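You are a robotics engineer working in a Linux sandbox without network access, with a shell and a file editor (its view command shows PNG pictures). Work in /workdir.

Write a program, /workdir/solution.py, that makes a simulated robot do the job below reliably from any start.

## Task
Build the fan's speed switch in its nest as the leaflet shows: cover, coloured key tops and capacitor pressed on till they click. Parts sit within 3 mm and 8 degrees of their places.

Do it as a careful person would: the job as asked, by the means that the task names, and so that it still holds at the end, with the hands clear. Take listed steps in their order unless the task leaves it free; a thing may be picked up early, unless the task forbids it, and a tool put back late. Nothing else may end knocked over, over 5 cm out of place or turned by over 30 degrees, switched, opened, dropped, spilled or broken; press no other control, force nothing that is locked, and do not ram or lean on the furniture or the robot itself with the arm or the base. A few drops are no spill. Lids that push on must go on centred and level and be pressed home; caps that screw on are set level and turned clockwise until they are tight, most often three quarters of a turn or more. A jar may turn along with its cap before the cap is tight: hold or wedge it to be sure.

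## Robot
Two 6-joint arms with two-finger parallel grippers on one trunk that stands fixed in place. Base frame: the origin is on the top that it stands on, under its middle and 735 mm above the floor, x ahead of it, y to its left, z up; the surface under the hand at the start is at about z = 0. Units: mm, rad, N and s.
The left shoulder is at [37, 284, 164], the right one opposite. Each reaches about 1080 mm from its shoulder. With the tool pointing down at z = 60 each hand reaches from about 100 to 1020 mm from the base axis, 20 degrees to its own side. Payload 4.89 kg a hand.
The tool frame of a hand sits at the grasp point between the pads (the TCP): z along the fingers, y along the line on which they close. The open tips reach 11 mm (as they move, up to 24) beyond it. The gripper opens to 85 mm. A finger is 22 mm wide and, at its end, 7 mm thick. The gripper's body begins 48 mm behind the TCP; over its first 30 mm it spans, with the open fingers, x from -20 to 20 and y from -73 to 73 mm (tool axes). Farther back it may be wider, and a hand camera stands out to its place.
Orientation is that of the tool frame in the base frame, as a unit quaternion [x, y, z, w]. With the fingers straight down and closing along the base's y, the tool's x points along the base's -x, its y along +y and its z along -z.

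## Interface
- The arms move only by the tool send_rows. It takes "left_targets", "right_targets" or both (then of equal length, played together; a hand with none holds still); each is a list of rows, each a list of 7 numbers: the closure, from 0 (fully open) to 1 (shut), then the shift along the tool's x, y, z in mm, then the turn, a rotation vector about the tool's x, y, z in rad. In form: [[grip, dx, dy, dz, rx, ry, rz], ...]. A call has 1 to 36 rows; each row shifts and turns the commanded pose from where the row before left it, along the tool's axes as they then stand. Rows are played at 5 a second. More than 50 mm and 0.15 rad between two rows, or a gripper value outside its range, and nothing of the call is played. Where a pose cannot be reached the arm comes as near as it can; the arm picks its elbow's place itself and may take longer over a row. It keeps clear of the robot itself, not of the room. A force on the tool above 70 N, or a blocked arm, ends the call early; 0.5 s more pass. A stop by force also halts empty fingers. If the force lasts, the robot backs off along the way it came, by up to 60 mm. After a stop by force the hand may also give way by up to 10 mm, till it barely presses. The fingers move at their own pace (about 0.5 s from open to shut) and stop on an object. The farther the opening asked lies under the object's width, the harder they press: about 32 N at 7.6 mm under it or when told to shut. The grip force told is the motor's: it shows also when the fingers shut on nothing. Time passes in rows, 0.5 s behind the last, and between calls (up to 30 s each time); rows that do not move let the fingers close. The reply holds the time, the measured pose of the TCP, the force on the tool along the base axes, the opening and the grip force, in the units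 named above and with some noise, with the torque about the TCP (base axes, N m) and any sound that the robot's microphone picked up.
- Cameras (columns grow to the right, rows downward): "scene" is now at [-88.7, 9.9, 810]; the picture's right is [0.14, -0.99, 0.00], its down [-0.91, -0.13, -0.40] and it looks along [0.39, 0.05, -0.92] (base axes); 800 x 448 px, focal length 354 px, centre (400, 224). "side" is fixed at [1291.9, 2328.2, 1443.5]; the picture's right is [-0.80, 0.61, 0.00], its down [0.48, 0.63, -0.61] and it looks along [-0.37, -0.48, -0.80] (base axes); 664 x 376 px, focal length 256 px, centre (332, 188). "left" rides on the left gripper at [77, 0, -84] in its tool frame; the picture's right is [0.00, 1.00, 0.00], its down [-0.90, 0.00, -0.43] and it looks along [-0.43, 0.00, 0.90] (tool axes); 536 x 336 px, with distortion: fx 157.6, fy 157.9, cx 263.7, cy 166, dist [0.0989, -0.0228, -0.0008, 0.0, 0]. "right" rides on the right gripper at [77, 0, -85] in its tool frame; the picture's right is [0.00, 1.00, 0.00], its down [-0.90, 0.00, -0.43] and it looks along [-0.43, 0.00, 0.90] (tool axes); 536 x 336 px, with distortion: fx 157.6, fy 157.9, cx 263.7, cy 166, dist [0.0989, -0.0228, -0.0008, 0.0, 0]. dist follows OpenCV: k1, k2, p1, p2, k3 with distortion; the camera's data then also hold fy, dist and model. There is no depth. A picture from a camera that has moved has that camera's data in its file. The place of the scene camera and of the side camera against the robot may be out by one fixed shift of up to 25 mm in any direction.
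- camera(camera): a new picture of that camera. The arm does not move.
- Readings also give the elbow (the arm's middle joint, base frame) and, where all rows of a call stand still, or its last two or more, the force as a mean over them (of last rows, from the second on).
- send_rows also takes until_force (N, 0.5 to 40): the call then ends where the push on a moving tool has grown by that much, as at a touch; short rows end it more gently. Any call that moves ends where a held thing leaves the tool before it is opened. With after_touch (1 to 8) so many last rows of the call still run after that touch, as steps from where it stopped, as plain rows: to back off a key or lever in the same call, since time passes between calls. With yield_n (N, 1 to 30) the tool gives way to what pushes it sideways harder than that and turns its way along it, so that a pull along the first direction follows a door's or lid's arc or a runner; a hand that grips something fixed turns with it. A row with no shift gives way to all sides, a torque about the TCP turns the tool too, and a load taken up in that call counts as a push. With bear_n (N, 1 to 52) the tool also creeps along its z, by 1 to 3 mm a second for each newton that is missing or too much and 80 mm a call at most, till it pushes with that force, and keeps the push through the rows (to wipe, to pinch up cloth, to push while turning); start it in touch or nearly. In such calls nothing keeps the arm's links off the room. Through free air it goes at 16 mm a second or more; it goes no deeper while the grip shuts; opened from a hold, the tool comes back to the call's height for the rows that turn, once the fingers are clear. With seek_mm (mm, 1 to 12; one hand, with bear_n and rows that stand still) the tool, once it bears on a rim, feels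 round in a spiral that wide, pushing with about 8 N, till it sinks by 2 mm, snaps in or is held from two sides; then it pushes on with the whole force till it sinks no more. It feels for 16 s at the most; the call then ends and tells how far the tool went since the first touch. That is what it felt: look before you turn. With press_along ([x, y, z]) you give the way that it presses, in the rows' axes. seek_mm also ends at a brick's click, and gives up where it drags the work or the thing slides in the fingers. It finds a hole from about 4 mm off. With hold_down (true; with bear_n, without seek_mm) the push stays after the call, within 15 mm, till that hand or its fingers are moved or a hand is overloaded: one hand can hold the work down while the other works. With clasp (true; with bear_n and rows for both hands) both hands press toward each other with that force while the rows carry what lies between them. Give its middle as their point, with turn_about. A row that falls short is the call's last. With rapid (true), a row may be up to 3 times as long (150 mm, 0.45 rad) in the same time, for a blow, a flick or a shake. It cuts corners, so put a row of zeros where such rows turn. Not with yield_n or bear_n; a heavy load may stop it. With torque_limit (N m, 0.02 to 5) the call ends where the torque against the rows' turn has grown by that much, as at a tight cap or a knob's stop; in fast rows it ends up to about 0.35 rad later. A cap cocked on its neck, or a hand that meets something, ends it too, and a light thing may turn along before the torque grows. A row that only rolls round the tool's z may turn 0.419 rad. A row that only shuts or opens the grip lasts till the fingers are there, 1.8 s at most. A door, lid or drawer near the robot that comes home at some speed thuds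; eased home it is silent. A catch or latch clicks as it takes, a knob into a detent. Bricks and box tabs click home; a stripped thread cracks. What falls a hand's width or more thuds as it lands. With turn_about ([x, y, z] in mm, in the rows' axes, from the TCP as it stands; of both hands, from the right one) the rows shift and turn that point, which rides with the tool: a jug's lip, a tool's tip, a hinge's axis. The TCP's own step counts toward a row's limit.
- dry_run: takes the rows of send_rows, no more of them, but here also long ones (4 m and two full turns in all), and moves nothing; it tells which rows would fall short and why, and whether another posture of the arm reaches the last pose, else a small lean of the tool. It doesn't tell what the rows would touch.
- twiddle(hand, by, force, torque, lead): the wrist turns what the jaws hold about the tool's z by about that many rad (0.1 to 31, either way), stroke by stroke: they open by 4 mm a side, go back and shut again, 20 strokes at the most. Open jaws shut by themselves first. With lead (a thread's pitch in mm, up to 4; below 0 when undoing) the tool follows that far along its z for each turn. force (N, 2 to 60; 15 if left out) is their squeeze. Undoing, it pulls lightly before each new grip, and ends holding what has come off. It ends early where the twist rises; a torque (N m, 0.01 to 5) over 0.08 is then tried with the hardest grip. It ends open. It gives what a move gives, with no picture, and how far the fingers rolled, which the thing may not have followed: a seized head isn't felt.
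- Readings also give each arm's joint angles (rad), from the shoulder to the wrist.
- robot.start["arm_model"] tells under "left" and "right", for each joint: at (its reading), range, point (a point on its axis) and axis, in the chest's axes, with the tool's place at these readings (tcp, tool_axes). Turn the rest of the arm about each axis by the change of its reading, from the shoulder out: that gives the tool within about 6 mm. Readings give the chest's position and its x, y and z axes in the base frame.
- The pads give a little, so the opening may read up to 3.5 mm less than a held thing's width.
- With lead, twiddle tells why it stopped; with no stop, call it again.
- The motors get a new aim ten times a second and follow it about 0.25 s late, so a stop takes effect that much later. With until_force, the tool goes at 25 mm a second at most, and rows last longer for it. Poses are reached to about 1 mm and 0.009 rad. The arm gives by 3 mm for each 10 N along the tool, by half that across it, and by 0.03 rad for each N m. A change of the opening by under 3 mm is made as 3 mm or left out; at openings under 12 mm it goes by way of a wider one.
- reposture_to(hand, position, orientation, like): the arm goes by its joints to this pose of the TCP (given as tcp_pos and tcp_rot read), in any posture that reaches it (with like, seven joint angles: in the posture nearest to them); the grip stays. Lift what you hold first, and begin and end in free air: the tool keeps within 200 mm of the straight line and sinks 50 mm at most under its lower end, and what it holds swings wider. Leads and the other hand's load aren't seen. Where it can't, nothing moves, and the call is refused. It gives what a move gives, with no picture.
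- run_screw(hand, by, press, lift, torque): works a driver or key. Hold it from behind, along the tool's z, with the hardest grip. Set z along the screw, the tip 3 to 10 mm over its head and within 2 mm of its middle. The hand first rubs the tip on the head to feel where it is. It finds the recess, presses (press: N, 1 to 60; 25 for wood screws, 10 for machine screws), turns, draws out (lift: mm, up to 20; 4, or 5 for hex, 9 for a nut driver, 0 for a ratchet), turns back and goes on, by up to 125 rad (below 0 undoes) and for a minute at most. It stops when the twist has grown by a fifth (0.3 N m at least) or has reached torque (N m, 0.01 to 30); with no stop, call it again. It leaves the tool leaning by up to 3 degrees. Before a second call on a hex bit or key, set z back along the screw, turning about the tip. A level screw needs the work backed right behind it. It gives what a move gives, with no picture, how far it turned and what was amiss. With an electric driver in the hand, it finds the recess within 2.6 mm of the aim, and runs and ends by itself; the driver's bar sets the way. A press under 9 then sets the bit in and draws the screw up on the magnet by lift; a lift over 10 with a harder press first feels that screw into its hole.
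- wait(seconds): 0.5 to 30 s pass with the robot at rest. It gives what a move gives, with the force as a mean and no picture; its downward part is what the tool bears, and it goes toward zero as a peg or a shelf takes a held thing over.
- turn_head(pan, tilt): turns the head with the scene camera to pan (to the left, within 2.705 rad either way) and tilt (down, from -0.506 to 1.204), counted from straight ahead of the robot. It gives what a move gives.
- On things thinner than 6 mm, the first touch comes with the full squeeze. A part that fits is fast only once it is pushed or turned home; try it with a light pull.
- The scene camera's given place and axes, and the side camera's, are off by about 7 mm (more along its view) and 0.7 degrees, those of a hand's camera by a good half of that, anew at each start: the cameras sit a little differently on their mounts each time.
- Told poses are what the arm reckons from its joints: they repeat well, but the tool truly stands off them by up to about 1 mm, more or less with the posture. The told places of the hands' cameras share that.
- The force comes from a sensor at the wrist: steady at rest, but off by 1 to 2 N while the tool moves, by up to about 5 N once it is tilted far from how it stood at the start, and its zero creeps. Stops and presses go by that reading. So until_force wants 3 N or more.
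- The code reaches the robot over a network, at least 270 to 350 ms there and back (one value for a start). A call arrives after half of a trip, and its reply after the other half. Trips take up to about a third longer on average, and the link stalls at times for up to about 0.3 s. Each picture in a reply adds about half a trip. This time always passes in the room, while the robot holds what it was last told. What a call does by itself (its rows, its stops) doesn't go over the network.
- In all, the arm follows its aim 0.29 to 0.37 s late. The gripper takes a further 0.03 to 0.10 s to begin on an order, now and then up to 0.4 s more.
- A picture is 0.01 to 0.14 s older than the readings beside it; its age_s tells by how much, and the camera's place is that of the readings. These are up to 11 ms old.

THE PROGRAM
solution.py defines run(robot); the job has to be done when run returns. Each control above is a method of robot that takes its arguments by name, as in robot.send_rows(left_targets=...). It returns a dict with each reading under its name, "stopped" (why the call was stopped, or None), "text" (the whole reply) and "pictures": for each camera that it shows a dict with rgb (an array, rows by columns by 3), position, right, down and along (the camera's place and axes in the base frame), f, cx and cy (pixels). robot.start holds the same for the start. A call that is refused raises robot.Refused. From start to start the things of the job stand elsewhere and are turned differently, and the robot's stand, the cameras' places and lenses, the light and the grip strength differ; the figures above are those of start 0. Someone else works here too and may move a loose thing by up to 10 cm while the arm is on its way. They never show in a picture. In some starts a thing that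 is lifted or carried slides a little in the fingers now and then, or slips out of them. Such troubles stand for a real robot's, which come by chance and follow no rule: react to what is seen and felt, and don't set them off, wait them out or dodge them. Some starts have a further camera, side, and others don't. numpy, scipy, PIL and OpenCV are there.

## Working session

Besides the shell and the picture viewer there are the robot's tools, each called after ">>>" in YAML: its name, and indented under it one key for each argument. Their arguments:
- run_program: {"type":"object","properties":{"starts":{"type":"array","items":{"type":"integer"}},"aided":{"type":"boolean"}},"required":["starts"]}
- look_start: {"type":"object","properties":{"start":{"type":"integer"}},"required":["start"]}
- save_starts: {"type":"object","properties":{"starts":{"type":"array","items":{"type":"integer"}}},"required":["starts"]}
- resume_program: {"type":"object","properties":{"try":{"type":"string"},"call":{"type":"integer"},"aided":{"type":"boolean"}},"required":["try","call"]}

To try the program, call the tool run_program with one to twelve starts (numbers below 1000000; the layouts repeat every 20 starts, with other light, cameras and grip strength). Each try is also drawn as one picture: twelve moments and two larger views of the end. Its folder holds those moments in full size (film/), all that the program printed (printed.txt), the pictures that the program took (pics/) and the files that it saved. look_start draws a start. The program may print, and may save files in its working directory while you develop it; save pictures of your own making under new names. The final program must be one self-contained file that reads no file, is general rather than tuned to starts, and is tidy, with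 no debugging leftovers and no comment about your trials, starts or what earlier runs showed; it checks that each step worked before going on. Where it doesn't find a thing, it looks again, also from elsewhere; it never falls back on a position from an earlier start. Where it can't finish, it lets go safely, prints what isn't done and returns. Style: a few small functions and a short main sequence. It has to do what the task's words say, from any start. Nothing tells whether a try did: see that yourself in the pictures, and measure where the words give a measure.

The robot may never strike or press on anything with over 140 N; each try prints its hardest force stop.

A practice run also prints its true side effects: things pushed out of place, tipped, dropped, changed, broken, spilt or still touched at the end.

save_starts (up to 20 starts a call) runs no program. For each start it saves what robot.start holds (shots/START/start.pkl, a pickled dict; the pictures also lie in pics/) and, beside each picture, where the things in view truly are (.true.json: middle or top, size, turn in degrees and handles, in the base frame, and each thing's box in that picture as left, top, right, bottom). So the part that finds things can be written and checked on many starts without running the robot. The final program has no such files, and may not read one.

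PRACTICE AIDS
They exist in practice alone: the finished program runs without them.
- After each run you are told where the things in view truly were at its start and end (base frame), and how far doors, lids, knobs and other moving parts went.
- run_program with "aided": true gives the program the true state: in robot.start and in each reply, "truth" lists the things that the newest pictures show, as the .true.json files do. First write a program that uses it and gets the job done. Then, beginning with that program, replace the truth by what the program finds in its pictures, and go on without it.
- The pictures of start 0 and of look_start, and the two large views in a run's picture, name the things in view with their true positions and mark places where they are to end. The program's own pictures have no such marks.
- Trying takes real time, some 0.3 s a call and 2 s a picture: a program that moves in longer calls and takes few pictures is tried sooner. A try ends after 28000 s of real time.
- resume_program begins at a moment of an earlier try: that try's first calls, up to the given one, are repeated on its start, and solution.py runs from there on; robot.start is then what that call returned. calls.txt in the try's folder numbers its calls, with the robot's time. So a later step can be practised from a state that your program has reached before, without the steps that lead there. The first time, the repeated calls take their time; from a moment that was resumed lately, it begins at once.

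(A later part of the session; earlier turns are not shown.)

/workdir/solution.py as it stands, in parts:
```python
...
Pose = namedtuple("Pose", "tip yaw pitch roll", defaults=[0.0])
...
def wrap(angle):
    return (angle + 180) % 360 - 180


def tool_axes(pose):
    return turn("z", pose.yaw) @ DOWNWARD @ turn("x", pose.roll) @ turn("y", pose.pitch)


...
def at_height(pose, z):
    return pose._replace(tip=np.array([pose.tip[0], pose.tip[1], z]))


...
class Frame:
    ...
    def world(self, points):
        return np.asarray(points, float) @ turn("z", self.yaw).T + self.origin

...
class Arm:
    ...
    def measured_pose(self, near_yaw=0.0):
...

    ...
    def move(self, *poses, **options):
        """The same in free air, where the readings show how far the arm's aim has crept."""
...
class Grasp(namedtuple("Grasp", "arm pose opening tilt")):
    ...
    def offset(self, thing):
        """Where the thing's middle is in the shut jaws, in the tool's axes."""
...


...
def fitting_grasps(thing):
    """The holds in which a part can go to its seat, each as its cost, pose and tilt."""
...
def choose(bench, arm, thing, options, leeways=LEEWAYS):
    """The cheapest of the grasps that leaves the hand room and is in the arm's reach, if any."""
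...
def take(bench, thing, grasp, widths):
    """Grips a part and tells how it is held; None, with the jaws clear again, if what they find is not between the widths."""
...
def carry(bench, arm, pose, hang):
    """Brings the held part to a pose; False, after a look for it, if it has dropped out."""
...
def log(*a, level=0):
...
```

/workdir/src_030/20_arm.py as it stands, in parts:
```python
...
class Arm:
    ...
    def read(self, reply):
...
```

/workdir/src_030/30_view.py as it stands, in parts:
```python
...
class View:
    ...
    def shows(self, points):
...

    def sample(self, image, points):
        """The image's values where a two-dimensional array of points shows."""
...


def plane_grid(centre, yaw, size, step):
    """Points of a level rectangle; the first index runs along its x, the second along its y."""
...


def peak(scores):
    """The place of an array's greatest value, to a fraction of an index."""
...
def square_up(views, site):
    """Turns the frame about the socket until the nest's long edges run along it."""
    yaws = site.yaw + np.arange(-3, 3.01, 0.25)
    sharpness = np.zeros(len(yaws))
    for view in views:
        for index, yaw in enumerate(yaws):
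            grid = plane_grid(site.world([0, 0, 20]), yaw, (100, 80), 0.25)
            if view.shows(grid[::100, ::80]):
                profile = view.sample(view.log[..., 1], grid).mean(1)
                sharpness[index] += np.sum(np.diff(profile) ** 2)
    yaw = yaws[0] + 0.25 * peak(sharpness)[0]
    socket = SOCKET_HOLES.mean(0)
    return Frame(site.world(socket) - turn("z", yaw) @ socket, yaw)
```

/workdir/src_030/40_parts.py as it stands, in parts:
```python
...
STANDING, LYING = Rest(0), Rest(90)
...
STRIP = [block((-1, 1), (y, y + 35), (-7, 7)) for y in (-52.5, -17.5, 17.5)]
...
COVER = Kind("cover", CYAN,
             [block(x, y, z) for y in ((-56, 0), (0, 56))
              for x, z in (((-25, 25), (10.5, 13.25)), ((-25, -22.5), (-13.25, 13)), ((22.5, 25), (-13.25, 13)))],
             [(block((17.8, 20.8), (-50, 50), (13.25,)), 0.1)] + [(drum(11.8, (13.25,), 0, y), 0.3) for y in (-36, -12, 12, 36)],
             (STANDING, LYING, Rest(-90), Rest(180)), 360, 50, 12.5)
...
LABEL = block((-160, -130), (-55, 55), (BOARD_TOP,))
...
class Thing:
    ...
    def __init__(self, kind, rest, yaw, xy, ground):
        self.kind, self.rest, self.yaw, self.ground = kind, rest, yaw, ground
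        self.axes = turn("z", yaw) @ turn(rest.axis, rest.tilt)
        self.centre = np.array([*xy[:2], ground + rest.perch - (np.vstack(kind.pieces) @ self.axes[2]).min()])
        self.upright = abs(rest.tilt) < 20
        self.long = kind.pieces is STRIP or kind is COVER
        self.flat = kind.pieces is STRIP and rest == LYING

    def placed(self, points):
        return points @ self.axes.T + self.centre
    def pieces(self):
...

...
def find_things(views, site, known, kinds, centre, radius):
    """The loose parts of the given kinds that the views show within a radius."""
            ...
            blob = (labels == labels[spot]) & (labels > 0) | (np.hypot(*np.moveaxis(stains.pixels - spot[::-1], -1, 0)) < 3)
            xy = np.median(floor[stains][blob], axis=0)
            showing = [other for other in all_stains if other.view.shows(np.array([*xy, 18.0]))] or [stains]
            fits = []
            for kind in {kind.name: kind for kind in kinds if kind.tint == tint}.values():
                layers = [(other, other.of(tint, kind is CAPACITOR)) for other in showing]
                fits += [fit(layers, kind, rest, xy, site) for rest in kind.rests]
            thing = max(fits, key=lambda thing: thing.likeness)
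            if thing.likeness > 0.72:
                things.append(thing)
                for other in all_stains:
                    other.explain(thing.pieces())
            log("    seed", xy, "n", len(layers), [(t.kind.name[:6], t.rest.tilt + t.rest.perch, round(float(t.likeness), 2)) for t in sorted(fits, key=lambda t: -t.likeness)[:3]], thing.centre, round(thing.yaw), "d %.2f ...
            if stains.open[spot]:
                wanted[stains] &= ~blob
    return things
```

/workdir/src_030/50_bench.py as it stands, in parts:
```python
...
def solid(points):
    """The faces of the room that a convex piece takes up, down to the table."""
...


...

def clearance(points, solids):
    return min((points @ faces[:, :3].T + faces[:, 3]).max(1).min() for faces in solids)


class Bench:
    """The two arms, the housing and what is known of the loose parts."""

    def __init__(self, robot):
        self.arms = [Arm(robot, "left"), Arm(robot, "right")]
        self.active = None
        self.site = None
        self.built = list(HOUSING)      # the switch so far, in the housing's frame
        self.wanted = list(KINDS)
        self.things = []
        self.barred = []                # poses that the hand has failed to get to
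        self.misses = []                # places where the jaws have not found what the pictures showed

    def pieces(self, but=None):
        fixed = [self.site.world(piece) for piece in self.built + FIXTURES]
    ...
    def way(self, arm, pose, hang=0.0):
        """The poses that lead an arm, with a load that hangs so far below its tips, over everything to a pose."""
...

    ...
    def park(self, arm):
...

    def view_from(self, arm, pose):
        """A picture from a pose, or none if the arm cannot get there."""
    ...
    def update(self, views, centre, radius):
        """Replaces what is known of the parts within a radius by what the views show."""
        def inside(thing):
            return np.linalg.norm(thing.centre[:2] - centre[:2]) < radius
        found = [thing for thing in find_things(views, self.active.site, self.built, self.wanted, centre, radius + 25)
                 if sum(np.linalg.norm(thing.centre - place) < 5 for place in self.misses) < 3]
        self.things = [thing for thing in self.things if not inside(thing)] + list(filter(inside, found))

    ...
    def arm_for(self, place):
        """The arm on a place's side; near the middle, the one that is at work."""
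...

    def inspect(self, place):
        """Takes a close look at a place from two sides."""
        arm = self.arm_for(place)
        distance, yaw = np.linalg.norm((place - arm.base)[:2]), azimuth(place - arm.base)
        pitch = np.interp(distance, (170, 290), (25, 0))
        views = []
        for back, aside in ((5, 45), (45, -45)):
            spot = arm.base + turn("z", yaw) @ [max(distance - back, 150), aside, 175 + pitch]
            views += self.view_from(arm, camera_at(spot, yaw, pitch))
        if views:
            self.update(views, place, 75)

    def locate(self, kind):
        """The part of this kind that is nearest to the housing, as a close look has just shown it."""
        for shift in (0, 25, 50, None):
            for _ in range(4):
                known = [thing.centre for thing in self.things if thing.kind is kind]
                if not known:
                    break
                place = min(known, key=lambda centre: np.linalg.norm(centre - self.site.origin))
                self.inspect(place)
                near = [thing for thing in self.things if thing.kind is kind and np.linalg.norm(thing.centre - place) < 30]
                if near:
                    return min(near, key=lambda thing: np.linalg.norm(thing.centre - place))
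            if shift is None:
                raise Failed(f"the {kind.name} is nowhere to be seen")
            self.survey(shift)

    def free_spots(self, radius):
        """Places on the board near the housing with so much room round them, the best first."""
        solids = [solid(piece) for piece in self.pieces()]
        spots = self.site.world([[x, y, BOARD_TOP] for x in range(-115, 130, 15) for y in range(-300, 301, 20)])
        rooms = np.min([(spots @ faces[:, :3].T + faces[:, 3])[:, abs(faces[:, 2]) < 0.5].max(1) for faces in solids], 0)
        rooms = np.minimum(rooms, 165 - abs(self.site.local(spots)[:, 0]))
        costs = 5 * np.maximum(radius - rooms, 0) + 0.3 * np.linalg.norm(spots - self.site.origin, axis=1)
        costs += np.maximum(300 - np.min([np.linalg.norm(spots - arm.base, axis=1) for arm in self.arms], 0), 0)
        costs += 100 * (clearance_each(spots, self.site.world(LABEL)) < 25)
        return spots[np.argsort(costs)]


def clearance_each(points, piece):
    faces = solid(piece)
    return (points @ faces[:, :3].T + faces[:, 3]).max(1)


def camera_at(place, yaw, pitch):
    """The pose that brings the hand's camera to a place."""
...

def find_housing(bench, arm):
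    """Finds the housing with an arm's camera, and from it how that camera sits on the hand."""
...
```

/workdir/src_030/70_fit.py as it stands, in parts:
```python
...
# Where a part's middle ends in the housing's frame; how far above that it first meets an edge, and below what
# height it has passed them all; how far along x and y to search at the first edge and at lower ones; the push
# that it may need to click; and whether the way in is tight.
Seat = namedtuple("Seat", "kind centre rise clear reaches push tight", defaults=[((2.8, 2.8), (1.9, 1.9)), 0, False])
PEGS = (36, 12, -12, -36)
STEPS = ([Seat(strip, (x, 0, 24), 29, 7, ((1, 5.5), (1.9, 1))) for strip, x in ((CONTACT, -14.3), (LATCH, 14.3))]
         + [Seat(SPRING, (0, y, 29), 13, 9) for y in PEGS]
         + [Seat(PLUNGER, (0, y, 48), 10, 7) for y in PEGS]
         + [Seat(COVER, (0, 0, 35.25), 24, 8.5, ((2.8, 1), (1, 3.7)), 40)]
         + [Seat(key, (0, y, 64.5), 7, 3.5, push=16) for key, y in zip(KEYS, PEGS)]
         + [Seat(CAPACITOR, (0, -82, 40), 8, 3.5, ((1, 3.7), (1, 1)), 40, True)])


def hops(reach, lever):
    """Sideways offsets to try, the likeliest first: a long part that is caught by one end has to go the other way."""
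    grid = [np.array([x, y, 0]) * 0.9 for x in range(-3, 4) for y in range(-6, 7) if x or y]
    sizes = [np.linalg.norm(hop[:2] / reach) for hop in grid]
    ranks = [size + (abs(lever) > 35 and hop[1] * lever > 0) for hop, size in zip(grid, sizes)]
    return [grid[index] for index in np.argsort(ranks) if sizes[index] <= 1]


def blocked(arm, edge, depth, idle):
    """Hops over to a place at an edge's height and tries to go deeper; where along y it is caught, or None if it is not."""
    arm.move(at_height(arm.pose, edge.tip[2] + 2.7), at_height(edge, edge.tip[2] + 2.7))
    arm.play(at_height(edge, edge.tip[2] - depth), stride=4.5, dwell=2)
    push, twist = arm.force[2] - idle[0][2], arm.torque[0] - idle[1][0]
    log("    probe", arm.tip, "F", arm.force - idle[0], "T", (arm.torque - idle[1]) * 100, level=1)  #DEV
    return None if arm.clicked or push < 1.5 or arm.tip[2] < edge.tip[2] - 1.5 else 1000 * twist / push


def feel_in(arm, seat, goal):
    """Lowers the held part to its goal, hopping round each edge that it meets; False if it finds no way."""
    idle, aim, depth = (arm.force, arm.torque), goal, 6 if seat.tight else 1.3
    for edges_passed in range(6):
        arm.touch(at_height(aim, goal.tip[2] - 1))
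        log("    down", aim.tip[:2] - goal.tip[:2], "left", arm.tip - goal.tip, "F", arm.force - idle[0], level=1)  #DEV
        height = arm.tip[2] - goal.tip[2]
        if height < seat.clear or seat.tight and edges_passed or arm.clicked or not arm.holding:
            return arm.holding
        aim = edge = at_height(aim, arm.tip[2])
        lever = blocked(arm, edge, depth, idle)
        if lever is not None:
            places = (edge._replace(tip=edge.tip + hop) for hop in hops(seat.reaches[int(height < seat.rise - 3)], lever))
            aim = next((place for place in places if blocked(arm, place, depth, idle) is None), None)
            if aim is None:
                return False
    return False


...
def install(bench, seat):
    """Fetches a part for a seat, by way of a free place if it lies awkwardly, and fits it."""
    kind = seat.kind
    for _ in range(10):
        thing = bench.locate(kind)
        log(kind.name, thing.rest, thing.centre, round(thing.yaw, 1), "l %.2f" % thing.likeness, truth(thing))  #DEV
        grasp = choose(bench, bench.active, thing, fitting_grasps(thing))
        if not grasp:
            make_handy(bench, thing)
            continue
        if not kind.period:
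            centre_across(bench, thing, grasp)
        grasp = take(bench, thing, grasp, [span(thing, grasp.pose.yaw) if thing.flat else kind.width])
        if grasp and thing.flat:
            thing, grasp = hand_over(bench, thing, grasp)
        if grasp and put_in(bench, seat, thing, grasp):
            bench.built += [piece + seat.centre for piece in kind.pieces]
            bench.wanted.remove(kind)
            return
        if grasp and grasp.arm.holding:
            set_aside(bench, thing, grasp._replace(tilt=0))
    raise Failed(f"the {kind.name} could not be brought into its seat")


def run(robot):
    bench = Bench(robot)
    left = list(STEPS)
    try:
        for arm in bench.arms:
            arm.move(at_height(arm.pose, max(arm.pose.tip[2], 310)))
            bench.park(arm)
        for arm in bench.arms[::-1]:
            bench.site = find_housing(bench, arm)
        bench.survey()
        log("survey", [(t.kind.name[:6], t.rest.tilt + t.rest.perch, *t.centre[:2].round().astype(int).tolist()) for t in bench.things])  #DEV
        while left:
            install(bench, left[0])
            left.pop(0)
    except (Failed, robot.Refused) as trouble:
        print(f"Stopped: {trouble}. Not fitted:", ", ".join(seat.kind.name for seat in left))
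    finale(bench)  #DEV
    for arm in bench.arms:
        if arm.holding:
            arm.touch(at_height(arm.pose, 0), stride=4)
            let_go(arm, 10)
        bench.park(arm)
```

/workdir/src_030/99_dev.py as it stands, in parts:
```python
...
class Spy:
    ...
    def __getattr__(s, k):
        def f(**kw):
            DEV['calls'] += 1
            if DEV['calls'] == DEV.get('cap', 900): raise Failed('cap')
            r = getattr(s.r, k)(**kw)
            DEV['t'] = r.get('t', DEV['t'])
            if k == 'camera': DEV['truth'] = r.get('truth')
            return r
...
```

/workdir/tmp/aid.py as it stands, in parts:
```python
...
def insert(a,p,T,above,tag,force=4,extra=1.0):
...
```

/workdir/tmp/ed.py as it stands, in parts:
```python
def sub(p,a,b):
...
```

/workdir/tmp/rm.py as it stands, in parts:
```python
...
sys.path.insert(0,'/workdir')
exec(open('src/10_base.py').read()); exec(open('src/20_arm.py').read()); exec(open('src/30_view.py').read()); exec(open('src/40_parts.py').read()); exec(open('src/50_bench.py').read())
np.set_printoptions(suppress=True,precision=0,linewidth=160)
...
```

```bash
cd /workdir; cat tmp/ed.py; python3 - <<'E'
import sys; sys.path.insert(0,'tmp')
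from ed import sub
sub('30_view.py','''    yaws = site.yaw + np.arange(-3, 3.01, 0.25)
    sharpness = np.zeros(len(yaws))
    for view in views:
        for index, yaw in enumerate(yaws):
            grid = plane_grid(site.world([0, 0, 20]), yaw, (100, 80), 0.25)
            if view.shows(grid[::100, ::80]):
                profile = view.sample(view.log[..., 1], grid).mean(1)
                sharpness[index] += np.sum(np.diff(profile) ** 2)
    yaw = yaws[0] + 0.25 * peak(sharpness)[0]
''','''    yaws = site.yaw + np.arange(-3, 3.01, 0.25)
    grids = np.array([plane_grid(site.world([0, 0, 20]), yaw, (100, 80), 0.25) for yaw in yaws])
    votes = []
    for view in views:
        if view.shows(grids[:, ::100, ::80]):
            profiles = [view.sample(view.log[..., 1], grid).mean(1) for grid in grids]
            votes.append(yaws[0] + 0.25 * peak(np.sum(np.diff(profiles) ** 2, 1))[0])
    yaw = np.median(votes or [site.yaw])
''')
sub('40_parts.py','''            if thing.likeness > 0.72:
''','''            if thing.likeness > 0.72 and all(clearance([thing.centre], map(solid, other.pieces())) > 3 for other in things):
''')
sub('50_bench.py','''def clearance(points, solids):
    return min((points @ faces[:, :3].T + faces[:, 3]).max(1).min() for faces in solids)
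''','''def distances(points, faces):
    return (points @ faces[:, :3].T + faces[:, 3]).max(1)


def clearance(points, solids):
    return min(distances(points, faces).min() for faces in solids)
''')
sub('50_bench.py','''def clearance_each(points, piece):
    faces = solid(piece)
    return (points @ faces[:, :3].T + faces[:, 3]).max(1)


''','')
sub('50_bench.py','''        rooms = np.min([(spots @ faces[:, :3].T + faces[:, 3])[:, abs(faces[:, 2]) < 0.5].max(1) for faces in solids], 0)''',
'''        rooms = np.min([distances(spots, faces[abs(faces[:, 2]) < 0.5]) for faces in solids], 0)''')
sub('50_bench.py','clearance_each(spots, self.site.world(LABEL))','distances(spots, solid(self.site.world(LABEL)))')
sub('70_fit.py','''# height it has passed them all; how far along x and y to search at the first edge and at lower ones; the push
# that it may need to click; and whether the way in is tight.
Seat = namedtuple("Seat", "kind centre rise clear reaches push tight", defaults=[((2.8, 2.8), (1.9, 1.9)), 0, False])''',
'''# height it has passed them all; how far to search in x, y and yaw at the first edge and at lower ones; the push
# that it may need to click; and whether the way in is tight.
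Seat = namedtuple("Seat", "kind centre rise clear reaches push tight", defaults=[((2.8, 2.8, 0), (1.9, 1.9, 0)), 0, False])''')
sub('70_fit.py','((1, 5.5), (1.9, 1))','((1, 5.5, 0), (1.9, 1, 0))')
sub('70_fit.py','((2.8, 1), (1, 3.7))','((2.8, 0, 1.4), (1, 3.7, 0))')
sub('70_fit.py','((1, 3.7), (1, 1))','((1, 3.7, 0), (1, 1, 0))')
sub('70_fit.py','''def hops(reach, lever):
    """Sideways offsets to try, the likeliest first: a long part that is caught by one end has to go the other way."""
    grid = [np.array([x, y, 0]) * 0.9 for x in range(-3, 4) for y in range(-6, 7) if x or y]
    sizes = [np.linalg.norm(hop[:2] / reach) for hop in grid]
    ranks = [size + (abs(lever) > 35 and hop[1] * lever > 0) for hop, size in zip(grid, sizes)]
    return [grid[index] for index in np.argsort(ranks) if sizes[index] <= 1]
''','''def hops(edge, reach, lever):
    """The poses to try round an edge, the likeliest first: a long part that is caught by one end has to go the other way."""
    grid = 0.45 * np.array([[2 * x + yaw % 2, 2 * y, yaw] for x in range(-3, 4) for y in range(-6, 7) for yaw in range(-3, 4) if x or y or yaw])
    sizes = np.linalg.norm(grid / np.maximum(reach, 0.01), axis=1)
    order = np.argsort(sizes + (abs(lever) > 35) * (grid[:, 1] * lever > 0))
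    return [Pose(edge.tip + [x, y, 0], edge.yaw + yaw, edge.pitch) for x, y, yaw in grid[order][sizes[order] <= 1]]
''')
sub('70_fit.py','''            places = (edge._replace(tip=edge.tip + hop) for hop in hops(seat.reaches[int(height < seat.rise - 3)], lever))
''','''            places = hops(edge, seat.reaches[int(height < seat.rise - 3)], lever)
''')
sub('70_fit.py','''"T", (arm.torque - idle[1]) * 100, level=1)''','''"T", (arm.torque - idle[1]) * 100, "yaw %.2f/%.2f" % (edge.yaw, arm.measured_pose(edge.yaw).yaw), level=1)''')
E
cat > src/98_test.py <<'E'


def run(robot):
    bench = Bench(robot)
    for arm in bench.arms:
        arm.move(at_height(arm.pose, max(arm.pose.tip[2], 310)))
        bench.park(arm)
    arm = bench.arms[1]
    bench.site = find_housing(bench, arm)
    views = []
    for x, y, pitch in ((400, 110, 8), (290, 400, 15), (400, 330, 8)):
        views += bench.view_from(arm, camera_at([x, -y, 235], 0, pitch))
    bench.update(views, bench.site.origin, 900)
    seat = STEPS[10]
    thing = bench.locate(COVER)
    grasp = choose(bench, bench.active, thing, fitting_grasps(thing))
    grasp = take(bench, thing, grasp, [50])
    site = arm.site
    quarter = np.sign(wrap(grasp.pose.yaw - thing.yaw))
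    for ex, ey in ((0, 0), (0.5, 0.4), (-0.5, -0.4), (-0.3, 0.9), (0.9, -0.9)):
        goal = Pose(site.world(seat.centre) + [ex, 0, 0], site.yaw + 90 * quarter + ey, 0)
        goal = goal._replace(tip=goal.tip - tool_axes(goal) @ grasp.offset(thing))
        if not carry(bench, arm, at_height(goal, goal.tip[2] + seat.rise + 12), 13): break
        arm.move(at_height(goal, goal.tip[2] + seat.rise + 3), stride=4, until_force=4)
        arm.clicked = False
        log("TRY", ex, ey, "yaw %.2f/%.2f" % (goal.yaw, arm.measured_pose(goal.yaw).yaw))
        ok = feel_in(arm, seat._replace(clear=16), at_height(goal, goal.tip[2] + 0))
        log("RESULT", ok, arm.tip - goal.tip)
        arm.move(at_height(arm.pose, goal.tip[2] + 40), stride=6)
E
./build.sh; python3 - <<'E'
from solution import *
e=Pose(np.zeros(3),0,0)
for s in (STEPS[0],STEPS[2],STEPS[10],STEPS[15]):
    for r in s.reaches: print(s.kind.name,r,len(hops(e,r,0)))
print([(round(float(p.tip[0]),2),round(float(p.yaw),2)) for p in hops(e,STEPS[10].reaches[0],50)])
E
```

```text
def sub(p,a,b):
    p='/workdir/src/'+p; s=open(p).read(); assert s.count(a)==1,(p,a,s.count(a)); open(p,'w').write(s.replace(a,b))
1211 solution.py
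contact strip (1, 5.5, 0) 22
contact strip (1.9, 1, 0) 6
spring (2.8, 2.8, 0) 28
spring (1.9, 1.9, 0) 12
cover (2.8, 0, 1.4) 32
cover (1, 3.7, 0) 14
capacitor (1, 3.7, 0) 14
capacitor (1, 1, 0) 4
[(0.9, 0.0), (-0.9, 0.0), (0.45, 0.45), (0.45, -0.45), (-0.45, -0.45), (-0.45, 0.45), (1.35, -0.45), (-1.35, -0.45), (-1.35, 0.45), (1.35, 0.45), (1.8, 0.0), (0.0, 0.9), (-1.8, 0.0), (0.0, -0.9), (0.9, 0.9), (0.9, -0.9), (-0.9, -0.9), (-0.9, 0.9), (-2.25, 0.45), (-2.25, -0.45), (2.25, 0.45), (2.25, -0.45), (1.8, 0.9), (1.8, -0.9), (-1.8, -0.9), (-1.8, 0.9), (-2.7, 0.0), (2.7, 0.0), (0.45, 1.35), (-0.45, -1.35), (-0.45, 1.35), (0.45, -1.35)]
```

>>> run_program:
  starts: [203,222,202,216]
  aided: true

```text
start 203: the program ran to its end; ended at 258 s after 148 calls; force stops 0; side effects: ks lid is still touched; picture: runs/031_start203/film.png
truly, at the start (base frame, mm): latch bar middle [380.0, 190.0, 19.0], turned -90.0 degrees; contact strip middle [325.0, 190.0, 19.0], turned -90.0 degrees; key plunger middle [240.0, -126.0, 29.0], turned 6.0 degrees; key plunger middle [131.0, -179.0, 17.0], turned 72.0 degrees; key plunger middle [223.0, -357.0, 29.0], turned -173.0 degrees; red key top middle [404.0, -51.0, 19.0], turned -139.0 degrees; white key top middle [451.0, -33.0, 19.0], turned -55.0 degrees; yellow key top middle [341.0, -377.0, 19.0], turned 134.0 degrees; green key top middle [316.0, -261.0, 19.0], turned 150.0 degrees; switch cover middle [385.0, -220.0, 25.0], turned -90.0 degrees; run capacitor middle [324.0, 392.0, 20.0], turned -36.0 degrees; speed switch leaflet middle [582.0, 0.0, 133.0], turned -90.0 degrees; switch housing middle [310.0, -20.0, 29.0], turned -90.0 degrees
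truly, at the end (base frame, mm): latch bar middle [380.0, 190.0, 19.0], turned -90.0 degrees; contact strip middle [325.0, 190.0, 19.0], turned -90.0 degrees; key plunger middle [240.0, -126.0, 29.0], turned 6.0 degrees; key plunger middle [131.0, -179.0, 17.0], turned 72.0 degrees; key spring middle [256.0, 224.0, 24.0], turned 90.0 degrees; key plunger middle [223.0, -357.0, 29.0], turned -173.0 degrees; red key top middle [404.0, -51.0, 19.0], turned -139.0 degrees; white key top middle [451.0, -33.0, 19.0], turned -55.0 degrees; yellow key top middle [341.0, -377.0, 19.0], turned 134.0 degrees; green key top middle [316.0, -261.0, 19.0], turned 150.0 degrees; switch cover middle [310.0, 1.0, 76.0], turned -90.0 degrees; run capacitor middle [324.0, 392.0, 20.0], turned -37.0 degrees; switch housing middle [310.0, -20.0, 29.0], turned -90.0 degrees; speed switch board middle [310.0, 0.0, 11.0], turned -90.0 degrees; speed switch leaflet middle [582.0, 0.0, 133.0], turned -90.0 degrees
real 734 s

start 222: the program ran to its end; ended at 254 s after 137 calls; force stops 0; side effects: ks lid is still touched; picture: runs/031_start222/film.png
truly, at the start (base frame, mm): latch bar middle [380.0, 190.0, 19.0], turned -90.0 degrees; contact strip middle [325.0, 190.0, 19.0], turned -90.0 degrees; key plunger middle [204.0, -249.0, 29.0], turned 4.0 degrees; key plunger middle [249.0, -243.0, 29.0], turned -168.0 degrees; key plunger middle [129.0, -165.0, 17.0], turned 94.0 degrees; key plunger middle [161.0, -322.0, 29.0], turned -38.0 degrees; red key top middle [451.0, -22.0, 19.0], turned -164.0 degrees; white key top middle [373.0, -100.0, 19.0], turned -52.0 degrees; yellow key top middle [294.0, -268.0, 19.0], turned 113.0 degrees; green key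 top middle [306.0, -390.0, 19.0], turned 63.0 degrees; switch cover middle [346.0, -255.0, 25.0], turned -91.0 degrees; run capacitor middle [408.0, 320.0, 20.0], turned -127.0 degrees; speed switch leaflet middle [582.0, 0.0, 133.0], turned -90.0 degrees; speed switch board middle [310.0, 0.0, 11.0], turned -90.0 degrees; switch housing middle [310.0, -20.0, 29.0], turned -90.0 degrees
truly, at the end (base frame, mm): latch bar middle [380.0, 190.0, 19.0], turned -90.0 degrees; contact strip middle [325.0, 190.0, 19.0], turned -90.0 degrees; key plunger middle [204.0, -249.0, 29.0], turned 4.0 degrees; key spring middle [130.0, 299.0, 5.0], turned 39.0 degrees; key plunger middle [249.0, -243.0, 29.0], turned -168.0 degrees; key plunger middle [129.0, -165.0, 17.0], turned 94.0 degrees; key plunger middle [161.0, -322.0, 29.0], turned -38.0 degrees; red key top middle [451.0, -22.0, 19.0], turned -164.0 degrees; white key top middle [373.0, -100.0, 19.0], turned -52.0 degrees; yellow key top middle [294.0, -268.0, 19.0], turned 113.0 degrees; green key top middle [306.0, -390.0, 19.0], turned 63.0 degrees; switch cover middle [310.0, 0.0, 75.0], turned -90.0 degrees; run capacitor middle [408.0, 320.0, 20.0], turned -129.0 degrees; switch housing middle [310.0, -20.0, 29.0], turned -90.0 degrees; speed switch board middle [310.0, 0.0, 11.0], turned -90.0 degrees; speed switch leaflet middle [582.0, 0.0, 133.0], turned -90.0 degrees
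real 710 s

start 202: the program ran to its end; ended at 243 s after 145 calls; force stops 0; side effects: ks lid is still touched; picture: runs/031_start202/film.png
truly, at the start (base frame, mm): latch bar middle [380.0, 190.0, 19.0], turned -90.0 degrees; contact strip middle [325.0, 190.0, 19.0], turned -90.0 degrees; key plunger middle [204.0, -249.0, 29.0], turned 4.0 degrees; key plunger middle [249.0, -243.0, 29.0], turned -168.0 degrees; key plunger middle [129.0, -165.0, 17.0], turned 94.0 degrees; key plunger middle [161.0, -322.0, 29.0], turned -38.0 degrees; red key top middle [451.0, -22.0, 19.0], turned -164.0 degrees; white key top middle [373.0, -100.0, 19.0], turned -52.0 degrees; yellow key top middle [294.0, -268.0, 19.0], turned 113.0 degrees; green key top middle [306.0, -390.0, 19.0], turned 63.0 degrees; switch cover middle [346.0, -255.0, 25.0], turned -91.0 degrees; run capacitor middle [408.0, 320.0, 20.0], turned -127.0 degrees; speed switch leaflet middle [582.0, 0.0, 133.0], turned -90.0 degrees
truly, at the end (base frame, mm): latch bar middle [380.0, 190.0, 19.0], turned -90.0 degrees; contact strip middle [325.0, 190.0, 19.0], turned -90.0 degrees; key spring middle [134.0, 332.0, 5.0], turned -27.0 degrees; key plunger middle [204.0, -249.0, 29.0], turned 4.0 degrees; key plunger middle [249.0, -243.0, 29.0], turned -168.0 degrees; key plunger middle [129.0, -165.0, 17.0], turned 94.0 degrees; key plunger middle [161.0, -322.0, 29.0], turned -38.0 degrees; red key top middle [451.0, -22.0, 19.0], turned -164.0 degrees; white key top middle [373.0, -100.0, 19.0], turned -52.0 degrees; yellow key top middle [294.0, -268.0, 19.0], turned 113.0 degrees; green key top middle [306.0, -390.0, 19.0], turned 63.0 degrees; switch cover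 middle [315.0, 1.0, 71.0], turned -91.0 degrees; run capacitor middle [408.0, 320.0, 20.0], turned -129.0 degrees; switch housing middle [310.0, -20.0, 29.0], turned -90.0 degrees; speed switch board middle [310.0, 0.0, 11.0], turned -90.0 degrees; speed switch leaflet middle [582.0, 0.0, 133.0], turned -90.0 degrees
real 743 s

start 216: the program ran to its end; ended at 287 s after 162 calls; force stops 0; side effects: ks lid is still touched; picture: runs/031_start216/film.png
truly, at the start (base frame, mm): latch bar middle [430.0, 240.0, 19.0], turned -90.0 degrees; contact strip middle [375.0, 240.0, 19.0], turned -90.0 degrees; key plunger middle [294.0, -164.0, 29.0], turned -37.0 degrees; key plunger middle [307.0, -119.0, 29.0], turned 167.0 degrees; key spring middle [297.0, -25.0, 24.0], turned 0.0 degrees; key plunger middle [223.0, -157.0, 29.0], turned -58.0 degrees; key plunger middle [271.0, -232.0, 29.0], turned 11.0 degrees; red key top middle [375.0, -120.0, 19.0], turned 35.0 degrees; white key top middle [460.0, 86.0, 19.0], turned 102.0 degrees; yellow key top middle [356.0, -253.0, 19.0], turned 73.0 degrees; green key top middle [354.0, -305.0, 19.0], turned -150.0 degrees; switch cover middle [455.0, -251.0, 25.0], turned -162.0 degrees; run capacitor middle [321.0, 235.0, 20.0], turned 35.0 degrees; speed switch leaflet middle [636.0, 41.0, 133.0], turned -90.0 degrees; speed switch board middle [360.0, 50.0, 11.0], turned -90.0 degrees; switch housing middle [360.0, 30.0, 29.0], turned -90.0 degrees
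truly, at the end (base frame, mm): latch bar middle [430.0, 240.0, 19.0], turned -90.0 degrees; contact strip middle [375.0, 240.0, 19.0], turned -90.0 degrees; key plunger middle [294.0, -164.0, 29.0], turned -37.0 degrees; key spring middle [221.0, 302.0, 24.0], turned -5.0 degrees; key plunger middle [307.0, -119.0, 29.0], turned 167.0 degrees; key spring middle [297.0, -25.0, 24.0], turned 0.0 degrees; key plunger middle [223.0, -157.0, 29.0], turned -58.0 degrees; key spring middle [222.0, 275.0, 24.0], turned 154.0 degrees; key plunger middle [271.0, -232.0, 29.0], turned 11.0 degrees; red key top middle [375.0, -120.0, 19.0], turned 35.0 degrees; white key top middle [460.0, 86.0, 19.0], turned 102.0 degrees; yellow key top middle [356.0, -253.0, 19.0], turned 73.0 degrees; green key top middle [354.0, -305.0, 19.0], turned -150.0 degrees; switch cover middle [360.0, 50.0, 75.0], turned -90.0 degrees; run capacitor middle [321.0, 235.0, 20.0], turned 39.0 degrees; switch housing middle [360.0, 30.0, 29.0], turned -90.0 degrees
real 826 s
```

```bash
cd /workdir; for r in 203 222 202 216; do echo "== $r $(grep ' site ' runs/031_start$r/log.txt | cut -c1-60)"; grep "TRY\|RESULT\|probe\|down" runs/031_start$r/log.txt | awk '/TRY/{printf "%s %s %s %s: ", $3,$4,$5,$7} /probe/{printf "."} /down/{printf "d"} /RESULT/{print " " $4,$5,$6,$7,$8}'; done; grep "TRY\|probe\|down" runs/031_start222/log.txt | sed 's/^\[[0-9]* [0-9]*s\] *//' | head -40;  grep "TRY\|probe\|down" runs/031_start202/log.txt | sed 's/^\[[0-9]* [0-9]*s\] *//' | tail -22
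```

```text
== 203 [39 48s] right site [310.1   0.5  -0.2] 0.03 mount [-1.2 -1.
TRY 0 0 90.03/90.00: d True [0. 0.3 1.3] 
TRY 0.5 0.4 90.43/90.49: d......d True [-0.6 -0.1 1.1] 
TRY -0.5 -0.4 89.63/89.92: d True [ 0.3 -0.1 1.1]
TRY -0.3 0.9 90.93/90.89: d....d True [0.3 0.4 1.2] 
TRY 0.9 -0.9 89.13/89.51: d..............d.........d True [-0.7 0.8 1. ]
== 222 [39 51s] right site [310.    0.1  -0.7] -0.11 mount [ 1.6 -1
TRY 0 0 89.89/90.00: d True [0.3 0.3 1.3] 
TRY 0.5 0.4 90.29/90.00: d True [-0.1 0. 1.3] 
TRY -0.5 -0.4 89.49/89.51: d....d True [0.4 0.1 1.4] 
TRY -0.3 0.9 90.79/90.65: d.................d True [ 0.9 -0.1 0.8]
TRY 0.9 -0.9 88.99/89.03: d.......d True [-0.3 0.1 1.1] 
== 202 [39 47s] right site [309.9  -0.1  -0.8] 0.05 mount [ 2.8 -2.
TRY 0 0 90.05/89.84: d True [-0.1 -0.1 1.7] 
TRY 0.5 0.4 90.45/90.32: d.d True [-0.6 -0.1 6.5] 
TRY -0.5 -0.4 89.65/89.84: d True [ 0.6 -0.1 6.3]
TRY -0.3 0.9 90.95/90.81: d..d.d......d...d.d True [-0.6 0.1 14.5] 
TRY 0.9 -0.9 89.15/89.35: d..d.....d..d.d..d.. False [ 3.9 0.7 27.9]
== 216 [39 49s] right site [360.7  49.9  -0.3] -0.33 mount [ 2.3 -0
TRY 0 0 89.67/89.68: d....d True [-0.2 0. 1.4] 
TRY 0.5 0.4 90.07/90.16: d...d True [-0.9 0.7 1.4] 
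TRY -0.5 -0.4 89.27/89.19: d.............d True [0.1 0.5 1.4] 
TRY -0.3 0.9 90.57/90.65: d.....d True [ 0.6 -0.4 1.5]
TRY 0.9 -0.9 88.77/88.70: d..........d....d True [-0.7 0.4 1.5] 
TRY 0 0 yaw 89.89/90.00
down [0. 0.] left [0.3 0.3 1.3] F [ 0.1 -0.6  0.8]
TRY 0.5 0.4 yaw 90.29/90.00
down [0. 0.] left [-0.1  0.   1.3] F [-0.1  0.1  1.7]
TRY -0.5 -0.4 yaw 89.49/89.51
down [0. 0.] left [ 0.5 -0.2 22.9] F [ 0.3 -0.7 -0.5]
probe [309.5  -0.1  56.6] F [-0.3 -0.1  3. ] T [-12.  -8.  -4.] yaw 89.49/89.51
probe [310.4   0.1  56.7] F [-0.2 -0.3  3.9] T [18. 10.  2.] yaw 89.49/89.51
probe [308.8  -0.4  57.2] F [-0.4  0.7  4.2] T [ 2. -9. -1.] yaw 89.49/89.51
probe [309.8  -0.4  55.4] F [-0.2 -0.4 -0.7] T [ 6. -6. -1.] yaw 89.94/90.00
down [0.4 0. ] left [0.4 0.1 1.4] F [ 0.1 -0.2  0.6]
TRY -0.3 0.9 yaw 90.79/90.65
down [0. 0.] left [ 0.5  0.2 23.3] F [ 0.4 -0.3  0.9]
probe [310.   -0.8  56.9] F [ 0.4 -0.3  2.5] T [19.  4.  0.] yaw 90.79/90.65
probe [311.4  -0.3  56.5] F [ 0.2 -1.   3.5] T [-20.  13.   1.] yaw 90.79/90.65
probe [309.4   0.1  56.8] F [ 0.  -1.1  4.5] T [26. -4.  0.] yaw 90.79/90.65
probe [310.2  -0.1  57.2] F [ 0.4 -0.8  3.1] T [13.  5. -1.] yaw 91.24/91.13
probe [310.3   0.2  56.5] F [-0.4 -0.7  4. ] T [ 21. -11.   1.] yaw 90.34/90.49
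probe [308.9  -0.8  57.1] F [0.  0.3 3.3] T [ 4. -7.  2.] yaw 90.34/90.49
probe [309.    0.3  56.4] F [-0.1 -0.9  3.8] T [19. -8. -2.] yaw 91.24/91.13
probe [310.8  -0.5  56.8] F [-0.8  0.2  2.7] T [-9.  4. -4.] yaw 90.34/90.08
probe [308.9   0.4  57.1] F [0.4 0.  2.7] T [10. -6. -2.] yaw 90.34/90.16
probe [308.6  -1.1  57. ] F [-0.2 -0.3  4.8] T [-1. -5. -4.] yaw 91.24/91.13
probe [310.8  -0.5  57.2] F [ 0.  -1.2  4.5] T [ 6. 10. -2.] yaw 91.24/91.13
probe [311.5   0.1  56.8] F [-0.1 -0.2  2.9] T [-23.  10.   2.] yaw 90.79/90.65
probe [309.5   0.1  57. ] F [-0.5 -0.9  3.8] T [11. -3.  0.] yaw 91.69/91.70
probe [307.7  -0.2  56.9] F [-0.3 -1.1  3.7] T [ 8. -8. -3.] yaw 90.79/90.65
probe [309.6  -0.2  57. ] F [ 0.1 -0.3  2.9] T [ 4. -6.  1.] yaw 89.89/89.84
probe [310.5  -1.   57. ] F [ 0.1 -0.8  4.2] T [ 4.  9. -2.] yaw 91.69/91.46
probe [310.4  -0.   55.4] F [ 0.2 -0.2 -0.2] T [3. 4. 0.] yaw 89.89/90.00
down [0.9 0. ] left [ 0.9 -0.1  0.8] F [ 0.6 -0.4  0.9]
TRY 0.9 -0.9 yaw 88.99/89.03
down [0. 0.] left [-0.7  0.5 23.1] F [0.3 0.1 0.2]
probe [311.2  -0.4  56.5] F [ 0.1 -1.1  3. ] T [23. 18.  4.] yaw 88.99/89.11
probe [312.   -0.8  56.9] F [-0.1 -0.6  4.4] T [-3. 19. -1.] yaw 88.99/89.03
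probe [310.8   0.5  56.9] F [-1.  -1.8  4.7] T [ 3.  3. -2.] yaw 88.99/89.03
probe [311.6  -0.6  56.8] F [ 0.5 -0.3  3.3] T [-1. 12. -2.] yaw 89.44/89.51
probe [311.6  -0.1  56.3] F [-0.4 -0.9  3.1] T [22. 12.  1.] yaw 88.54/88.54
probe [310.7   0.4  57.1] F [ 0.1 -1.3  3.2] T [ 0.  2. -2.] yaw 88.54/88.54
probe [310.6  -0.6  55.5] F [ 0.  -0.3 -0.2] T [ 3. -2. -3.] yaw 89.44/89.51
down [-0.4  0. ] left [-0.6  0.1 14.5] F [ 1.4  0.3 -1.6]
TRY 0.9 -0.9 yaw 89.15/89.35
down [0. 0.] left [ 0.4 -0.1 29.8] F [-0.1  0.9  0.5]
probe [311.2   1.4  63.5] F [-0.7 -0.8  2.2] T [12. 10.  6.] yaw 89.15/89.35
probe [312.2   0.2  63.4] F [0.2 0.4 0.5] T [3. 7. 2.] yaw 89.15/89.27
down [0.9 0. ] left [ 1.3 -0.4 29.4] F [-0.1 -0.2 -0.5]
probe [312.    0.3  63.4] F [ 0.7 -1.5  1.6] T [12. 20.  4.] yaw 89.15/89.35
probe [312.9   1.1  63.1] F [ 0.1 -0.8  2.3] T [ 5. 19.  9.] yaw 89.15/89.35
probe [310.9   0.8  63. ] F [ 0.3 -0.7  1.6] T [15. 16.  4.] yaw 89.15/89.35
probe [312.2   0.9  63. ] F [-0.5 -0.5  1.5] T [11. 13.  6.] yaw 89.60/89.35
probe [312.2   1.   63. ] F [-0.3 -0.4  1.3] T [12.  8.  2.] yaw 88.70/88.87
down [1.3 0. ] left [ 1.4  0.3 29.1] F [ 0.3 -0.5 -0.7]
probe [312.5   0.6  62.5] F [-0.4 -1.   1.5] T [ 7. 12.  7.] yaw 88.70/88.87
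probe [313.5   0.4  62.6] F [0.2 0.4 0.3] T [ 0. 11.  2.] yaw 88.70/88.87
down [2.2 0. ] left [ 2.7 -0.1 28.6] F [ 0.   0.2 -0.2]
probe [313.6   0.8  62.4] F [0.6 0.  0. ] T [-1.  7.  1.] yaw 88.70/88.70
down [2.2 0. ] left [ 2.7  0.2 28.5] F [ 0.3 -0.5  0.5]
probe [312.8   0.6  62. ] F [-0.5 -1.4  1.5] T [13. 11.  8.] yaw 88.70/88.87
probe [314.1   0.9  62.1] F [-0.9 -0.2  0.8] T [ 8. -1.  3.] yaw 88.70/88.87
down [3.1 0. ] left [ 3.2  0.3 28.1] F [-0.8 -0.7 -0.2]
probe [313.8   1.   61.6] F [-1.7 -1.2  1.5] T [12.  1.  8.] yaw 88.70/88.87
probe [314.7   1.2  61.8] F [ 0.1 -0.5  0.6] T [10. 11.  4.] yaw 88.70/88.87
```

```bash
cd /workdir; mv src/98_test.py tmp/98_covertest.py; for d in runs/0{21,22,24,30}_*; do awk -v r=$(basename $d) '/\] (contact|latch|spring|plunger|cover|red|white|yellow|green|capacitor) /{k=$3} /held thing left/{print r,k,$1,$(NF-2),$(NF-1),$NF}' $d/log.txt; done | cut -c1-100 | head -40; python3 tmp/inh.py 2>/dev/null | tail -15
```

```text
022_start130 contact [120 [367.3 187.9 68.9]
024_start120 cover [455 337.6 -264.5 89.6]
024_start127 contact [118 [359.1 39.9 68.3]
030_start206 contact [118 78.3 69. ]
030_start206 latch [159 [361.2 77.8 69.1]
030_start206 latch [271 [415.7 -48.6 98.8]
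030_start206 cover [561 377.7 -307.8 90.9]
```

```bash
cd /workdir; python3 - <<'E'
import glob,re,collections
want=dict(cover=1,yellow=1,contac=1,plunge=4,capaci=1,spring=4)
want.update({'red ke':1,'green ':1,'white ':1,'latch ':1})
for run in sorted(glob.glob('runs/0[23][024]_*')):
    t=open(run+'/log.txt').read()
    m=re.search(r'survey (\[.*\])',t)
    if not m: continue
    L=eval(m[1]); c=collections.Counter(x[0] for x in L)
    d={k:c[k]-v for k,v in want.items() if c[k]!=v}
    nt=len(re.findall('not taken',t))
    if d or nt: print(run[5:],d,'not taken',nt)
E
```

```text
022_start108 {} not taken 9
022_start113 {'capaci': 1} not taken 0
022_start122 {'capaci': 1} not taken 0
022_start123 {'capaci': 2} not taken 1
022_start124 {} not taken 1
024_start127 {} not taken 9
024_start129 {'latch ': -1} not taken 0
024_start142 {'capaci': 1} not taken 1
024_start143 {'capaci': 1} not taken 0
024_start146 {'latch ': 1} not taken 0
024_start162 {'capaci': 1} not taken 10
030_start202 {'capaci': 1} not taken 2
030_start203 {'capaci': 1} not taken 0
030_start212 {'plunge': 1} not taken 0
030_start215 {} not taken 1
030_start222 {'capaci': 1} not taken 1
```

```bash
cd /workdir; for r in 022_start123 030_start202 030_start203 024_start146 024_start143; do echo == $r; grep survey runs/$r/log.txt | grep -o "('\(capaci\|latch \)[^)]*)" | tr '\n' ' '; echo; awk '/survey/{exit} /seed/' runs/$r/log.txt | grep "n [0-9]* \[('\(capaci\|latch \)', [0-9]*, \(0.[7-9]\|1\.\)" | cut -c15-170; grep "\] capacitor" runs/$r/log.txt | cut -c1-120 | head -3; done
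```

```text
== 022_start123
('capaci', 90, 322, 394) ('latch ', 0, 381, 190) ('capaci', 90, 385, -272) ('capaci', 90, 384, -188) 
 seed [322.  393.8] n 3 [('capaci', 90, 0.88), ('capaci', 180, 0.84), ('plunge', 102, 0.77)] [321.6 394.1  19.9] 231 d 0.65 L -0.48
 seed [380. 180.] n 4 [('latch ', 0, 1.03), ('spring', 0, 0.64), ('spring', 90, 0.62)] [381.2 189.9  18.9] 0 d 0.77 L -0.15
 seed [ 383.1 -276.3] n 3 [('capaci', 90, 0.86), ('capaci', 180, 0.77), ('capaci', 90, 0.72)] [ 385.1 -271.5   19.9] -8 d 0.50 L -0.71
 seed [ 404.3 -176.2] n 3 [('capaci', 90, 0.84), ('capaci', 180, 0.81), ('capaci', 90, 0.73)] [ 383.7 -187.9   19.9] -10 d 0.51 L -0.71
[654 1066s] capacitor ('x', 90) [321.9 390.8  19.4] 229.7 l 0.90 ERR [15.9 59.8 -0.6] tilt 90
[674 1094s] capacitor ('x', 90) [300.9 324.8  19.4] 227.5 l 0.95 ERR [-2.1  1.8 -0.6] tilt 90
[729 1133s] capacitor ('x', 90) [211.2  40.1  19.4] 262.3 l 0.95 ERR [-3.8  0.1 -0.6] tilt 90
== 030_start202
('capaci', 90, 411, 323) ('latch ', 0, 379, 190) ('capaci', 90, 344, -306) 
 seed [411.1 323.5] n 2 [('capaci', 90, 0.96), ('capaci', 180, 0.87), ('plunge', 102, 0.78)] [411.3 323.4  19.2] 138 d 0.77 L -0.51
 seed [379.1 174.5] n 4 [('latch ', 0, 1.03), ('latch ', 7, 0.79), ('latch ', 9, 0.73)] [379.3 190.1  18.2] 0 d 0.75 L -0.15
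 seed [ 339.5 -311.5] n 3 [('capaci', 90, 0.82), ('capaci', 180, 0.65), ('spring', 90, 0.46)] [ 344.2 -306.2   19.2] 338 d 0.37 L -0.55
[667 1026s] capacitor Rest(tilt=90, axis='x', perch=0) [411.  322.4  19.6] 136.8 l 0.96 ERR [ 3.   2.4 -0.4] tilt 90
== 030_start203
('capaci', 90, 321, 394) ('latch ', 0, 380, 190) ('capaci', 90, 388, -190) 
 seed [320.6 395.1] n 2 [('capaci', 90, 0.93), ('capaci', 180, 0.87), ('plunge', 102, 0.82)] [320.9 394.1  19.6] 231 d 0.67 L -0.29
 seed [379.3 180.5] n 4 [('latch ', 0, 0.88), ('latch ', 7, 0.78), ('latch ', 9, 0.73)] [380.  190.   18.6] 0 d 0.84 L -0.09
 seed [ 404.9 -172.3] n 3 [('capaci', 90, 0.83), ('capaci', 180, 0.8), ('capaci', 90, 0.71)] [ 387.6 -190.4   19.6] 3 d 0.49 L -0.65
== 024_start146
('capaci', 90, 397, 243) ('latch ', 0, 381, 140) ('latch ', 0, 381, 140) 
 seed [396.  240.4] n 2 [('capaci', 90, 0.96), ('capaci', 180, 0.87), ('capaci', 90, 0.78)] [397.4 242.7  19.5] 239 d 0.72 L -0.58
 seed [379.7 143.1] n 4 [('latch ', 0, 1.04), ('spring', 90, 0.69), ('spring', 0, 0.69)] [381.2 140.   18.5] 0 d 0.71 L -0.20
 seed [377.2 148.3] n 4 [('latch ', 0, 0.74), ('spring', 90, -0.03), ('spring', 0, -0.06)] [381.2 140.   18.5] 0 d 0.03 L -0.19
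[548 894s] capacitor ('x', 90) [396.9 242.4  19.3] 238.8 l 0.95 ERR [-3.1  1.4 -0.7] tilt 90
[566 922s] capacitor ('x', 90) [210.5  29.9  19.3] 139.8 l 0.95 ERR [ 2.5  2.9 -0.7] tilt 90
== 024_start143
('capaci', 90, 321, 394) ('latch ', 0, 380, 190) ('capaci', 90, 386, -187) 
 seed [320.4 394.2] n 2 [('capaci', 90, 0.93), ('capaci', 180, 0.87), ('plunge', 0, 0.82)] [320.7 393.8  19.5] 231 d 0.70 L -0.35
 seed [378.7 169.5] n 4 [('latch ', 0, 0.94), ('spring', 90, 0.61), ('spring', 0, 0.55)] [379.9 190.   18.5] 0 d 0.72 L -0.15
 seed [ 403.5 -174.5] n 3 [('capaci', 90, 0.83), ('capaci', 180, 0.79), ('capaci', 90, 0.69)] [ 386.1 -187.2   19.5] 177 d 0.44 L -0.57
[511 844s] capacitor ('x', 90) [321.1 394.6  19. ] 229.8 l 0.95 ERR [-2.9  2.6 -1. ] tilt 90
[529 877s] capacitor ('x', 90) [209.8 -41.1  19. ] 18.7 l 0.95 ERR [ 0.8 -4.1 -1. ] tilt 90
```

```bash
cd /workdir; python3 - <<'E'
import sys; sys.path.insert(0,'tmp')
from ed import sub
sub('50_bench.py','''        self.misses = []                # places where the jaws have not found what the pictures showed
''','''        self.misses = []                # places where the jaws have not found what the pictures showed
        self.inspected = []             # places that have had a close look
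''')
sub('50_bench.py','''        """Takes a close look at a place from two sides."""
        arm = self.arm_for(place)
''','''        """Takes a close look at a place from two sides, and from others than the time before."""
        arm, again = self.arm_for(place), count_near(self.inspected, place, 20)
        self.inspected.append(place)
''')
sub('50_bench.py','''[max(distance - back, 150), aside, 175 + pitch]''','''[max(distance - back, 150), aside * (-1) ** again, 175 + pitch + again % 3 * 8]''')
sub('50_bench.py','''        found = [thing for thing in find_things(views, self.active.site, self.built, self.wanted, centre, radius + 25)
                 if sum(np.linalg.norm(thing.centre - place) < 5 for place in self.misses) < 3]
''','''        found = [thing for thing in find_things(views, self.active.site, self.built, self.wanted, centre, radius + 25)
                 if count_near(self.misses, thing.centre, 5) < 3]
''')
sub('50_bench.py','''class Bench:
''','''def count_near(places, place, radius):
    return sum(np.linalg.norm(other[:2] - place[:2]) < radius for other in places)


class Bench:
''')
sub('50_bench.py','''        """The part of this kind that is nearest to the housing, as a close look has just shown it."""
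        for shift in (0, 25, 50, None):
            for _ in range(4):
                known = [thing.centre for thing in self.things if thing.kind is kind]
                if not known:
                    break
                place = min(known, key=lambda centre: np.linalg.norm(centre - self.site.origin))
''','''        """The plainly seen part of this kind that is nearest to the housing, as a close look has just shown it."""
        def cost(thing):
            return np.linalg.norm(thing.centre - self.site.origin) + 3000 * max(0.87 - thing.likeness, 0)

        for shift in (0, 25, 50, None):
            for _ in range(4):
                known = [thing for thing in self.things if thing.kind is kind]
                if not known:
                    break
                place = min(known, key=cost).centre
''')
sub('40_parts.py','''        self.flat = kind.pieces is STRIP and rest == LYING
''','''        self.flat = kind.pieces is STRIP and rest == LYING
        self.likeness = 1.0     # how well the pictures bear it out
''')
sub('70_fit.py','for _ in range(10):\n        thing = bench.locate','for _ in range(14):\n        thing = bench.locate')
sub('70_fit.py','''    left = list(STEPS)''','''    steps = list(STEPS)''')
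sub('70_fit.py','''        while left:
            install(bench, left[0])
            left.pop(0)''','''        while steps:
            install(bench, steps[0])
            steps.pop(0)''')
sub('70_fit.py','for seat in left))','for seat in steps))')
sub('99_dev.py',"DEV.get('cap', 900)","DEV.get('cap', 1000)")
E
./build.sh final; python3 -m pyflakes solution.py 2>&1 | head; awk 'length>130' solution.py | wc -l; ./build.sh; grep -h "\] \(spring\|plunger\) " runs/030_*/log.txt | grep -o " l [0-9.]*" | sort | uniq -c
```

```text
1121 solution.py
python3.13: No module named pyflakes
6
1192 solution.py
      2  l 0.84
      2  l 0.85
      1  l 0.86
      2  l 0.87
      3  l 0.89
      2  l 0.91
      3  l 0.95
     11  l 0.96
     35  l 0.97
     77  l 0.98
      3  l 0.99
```

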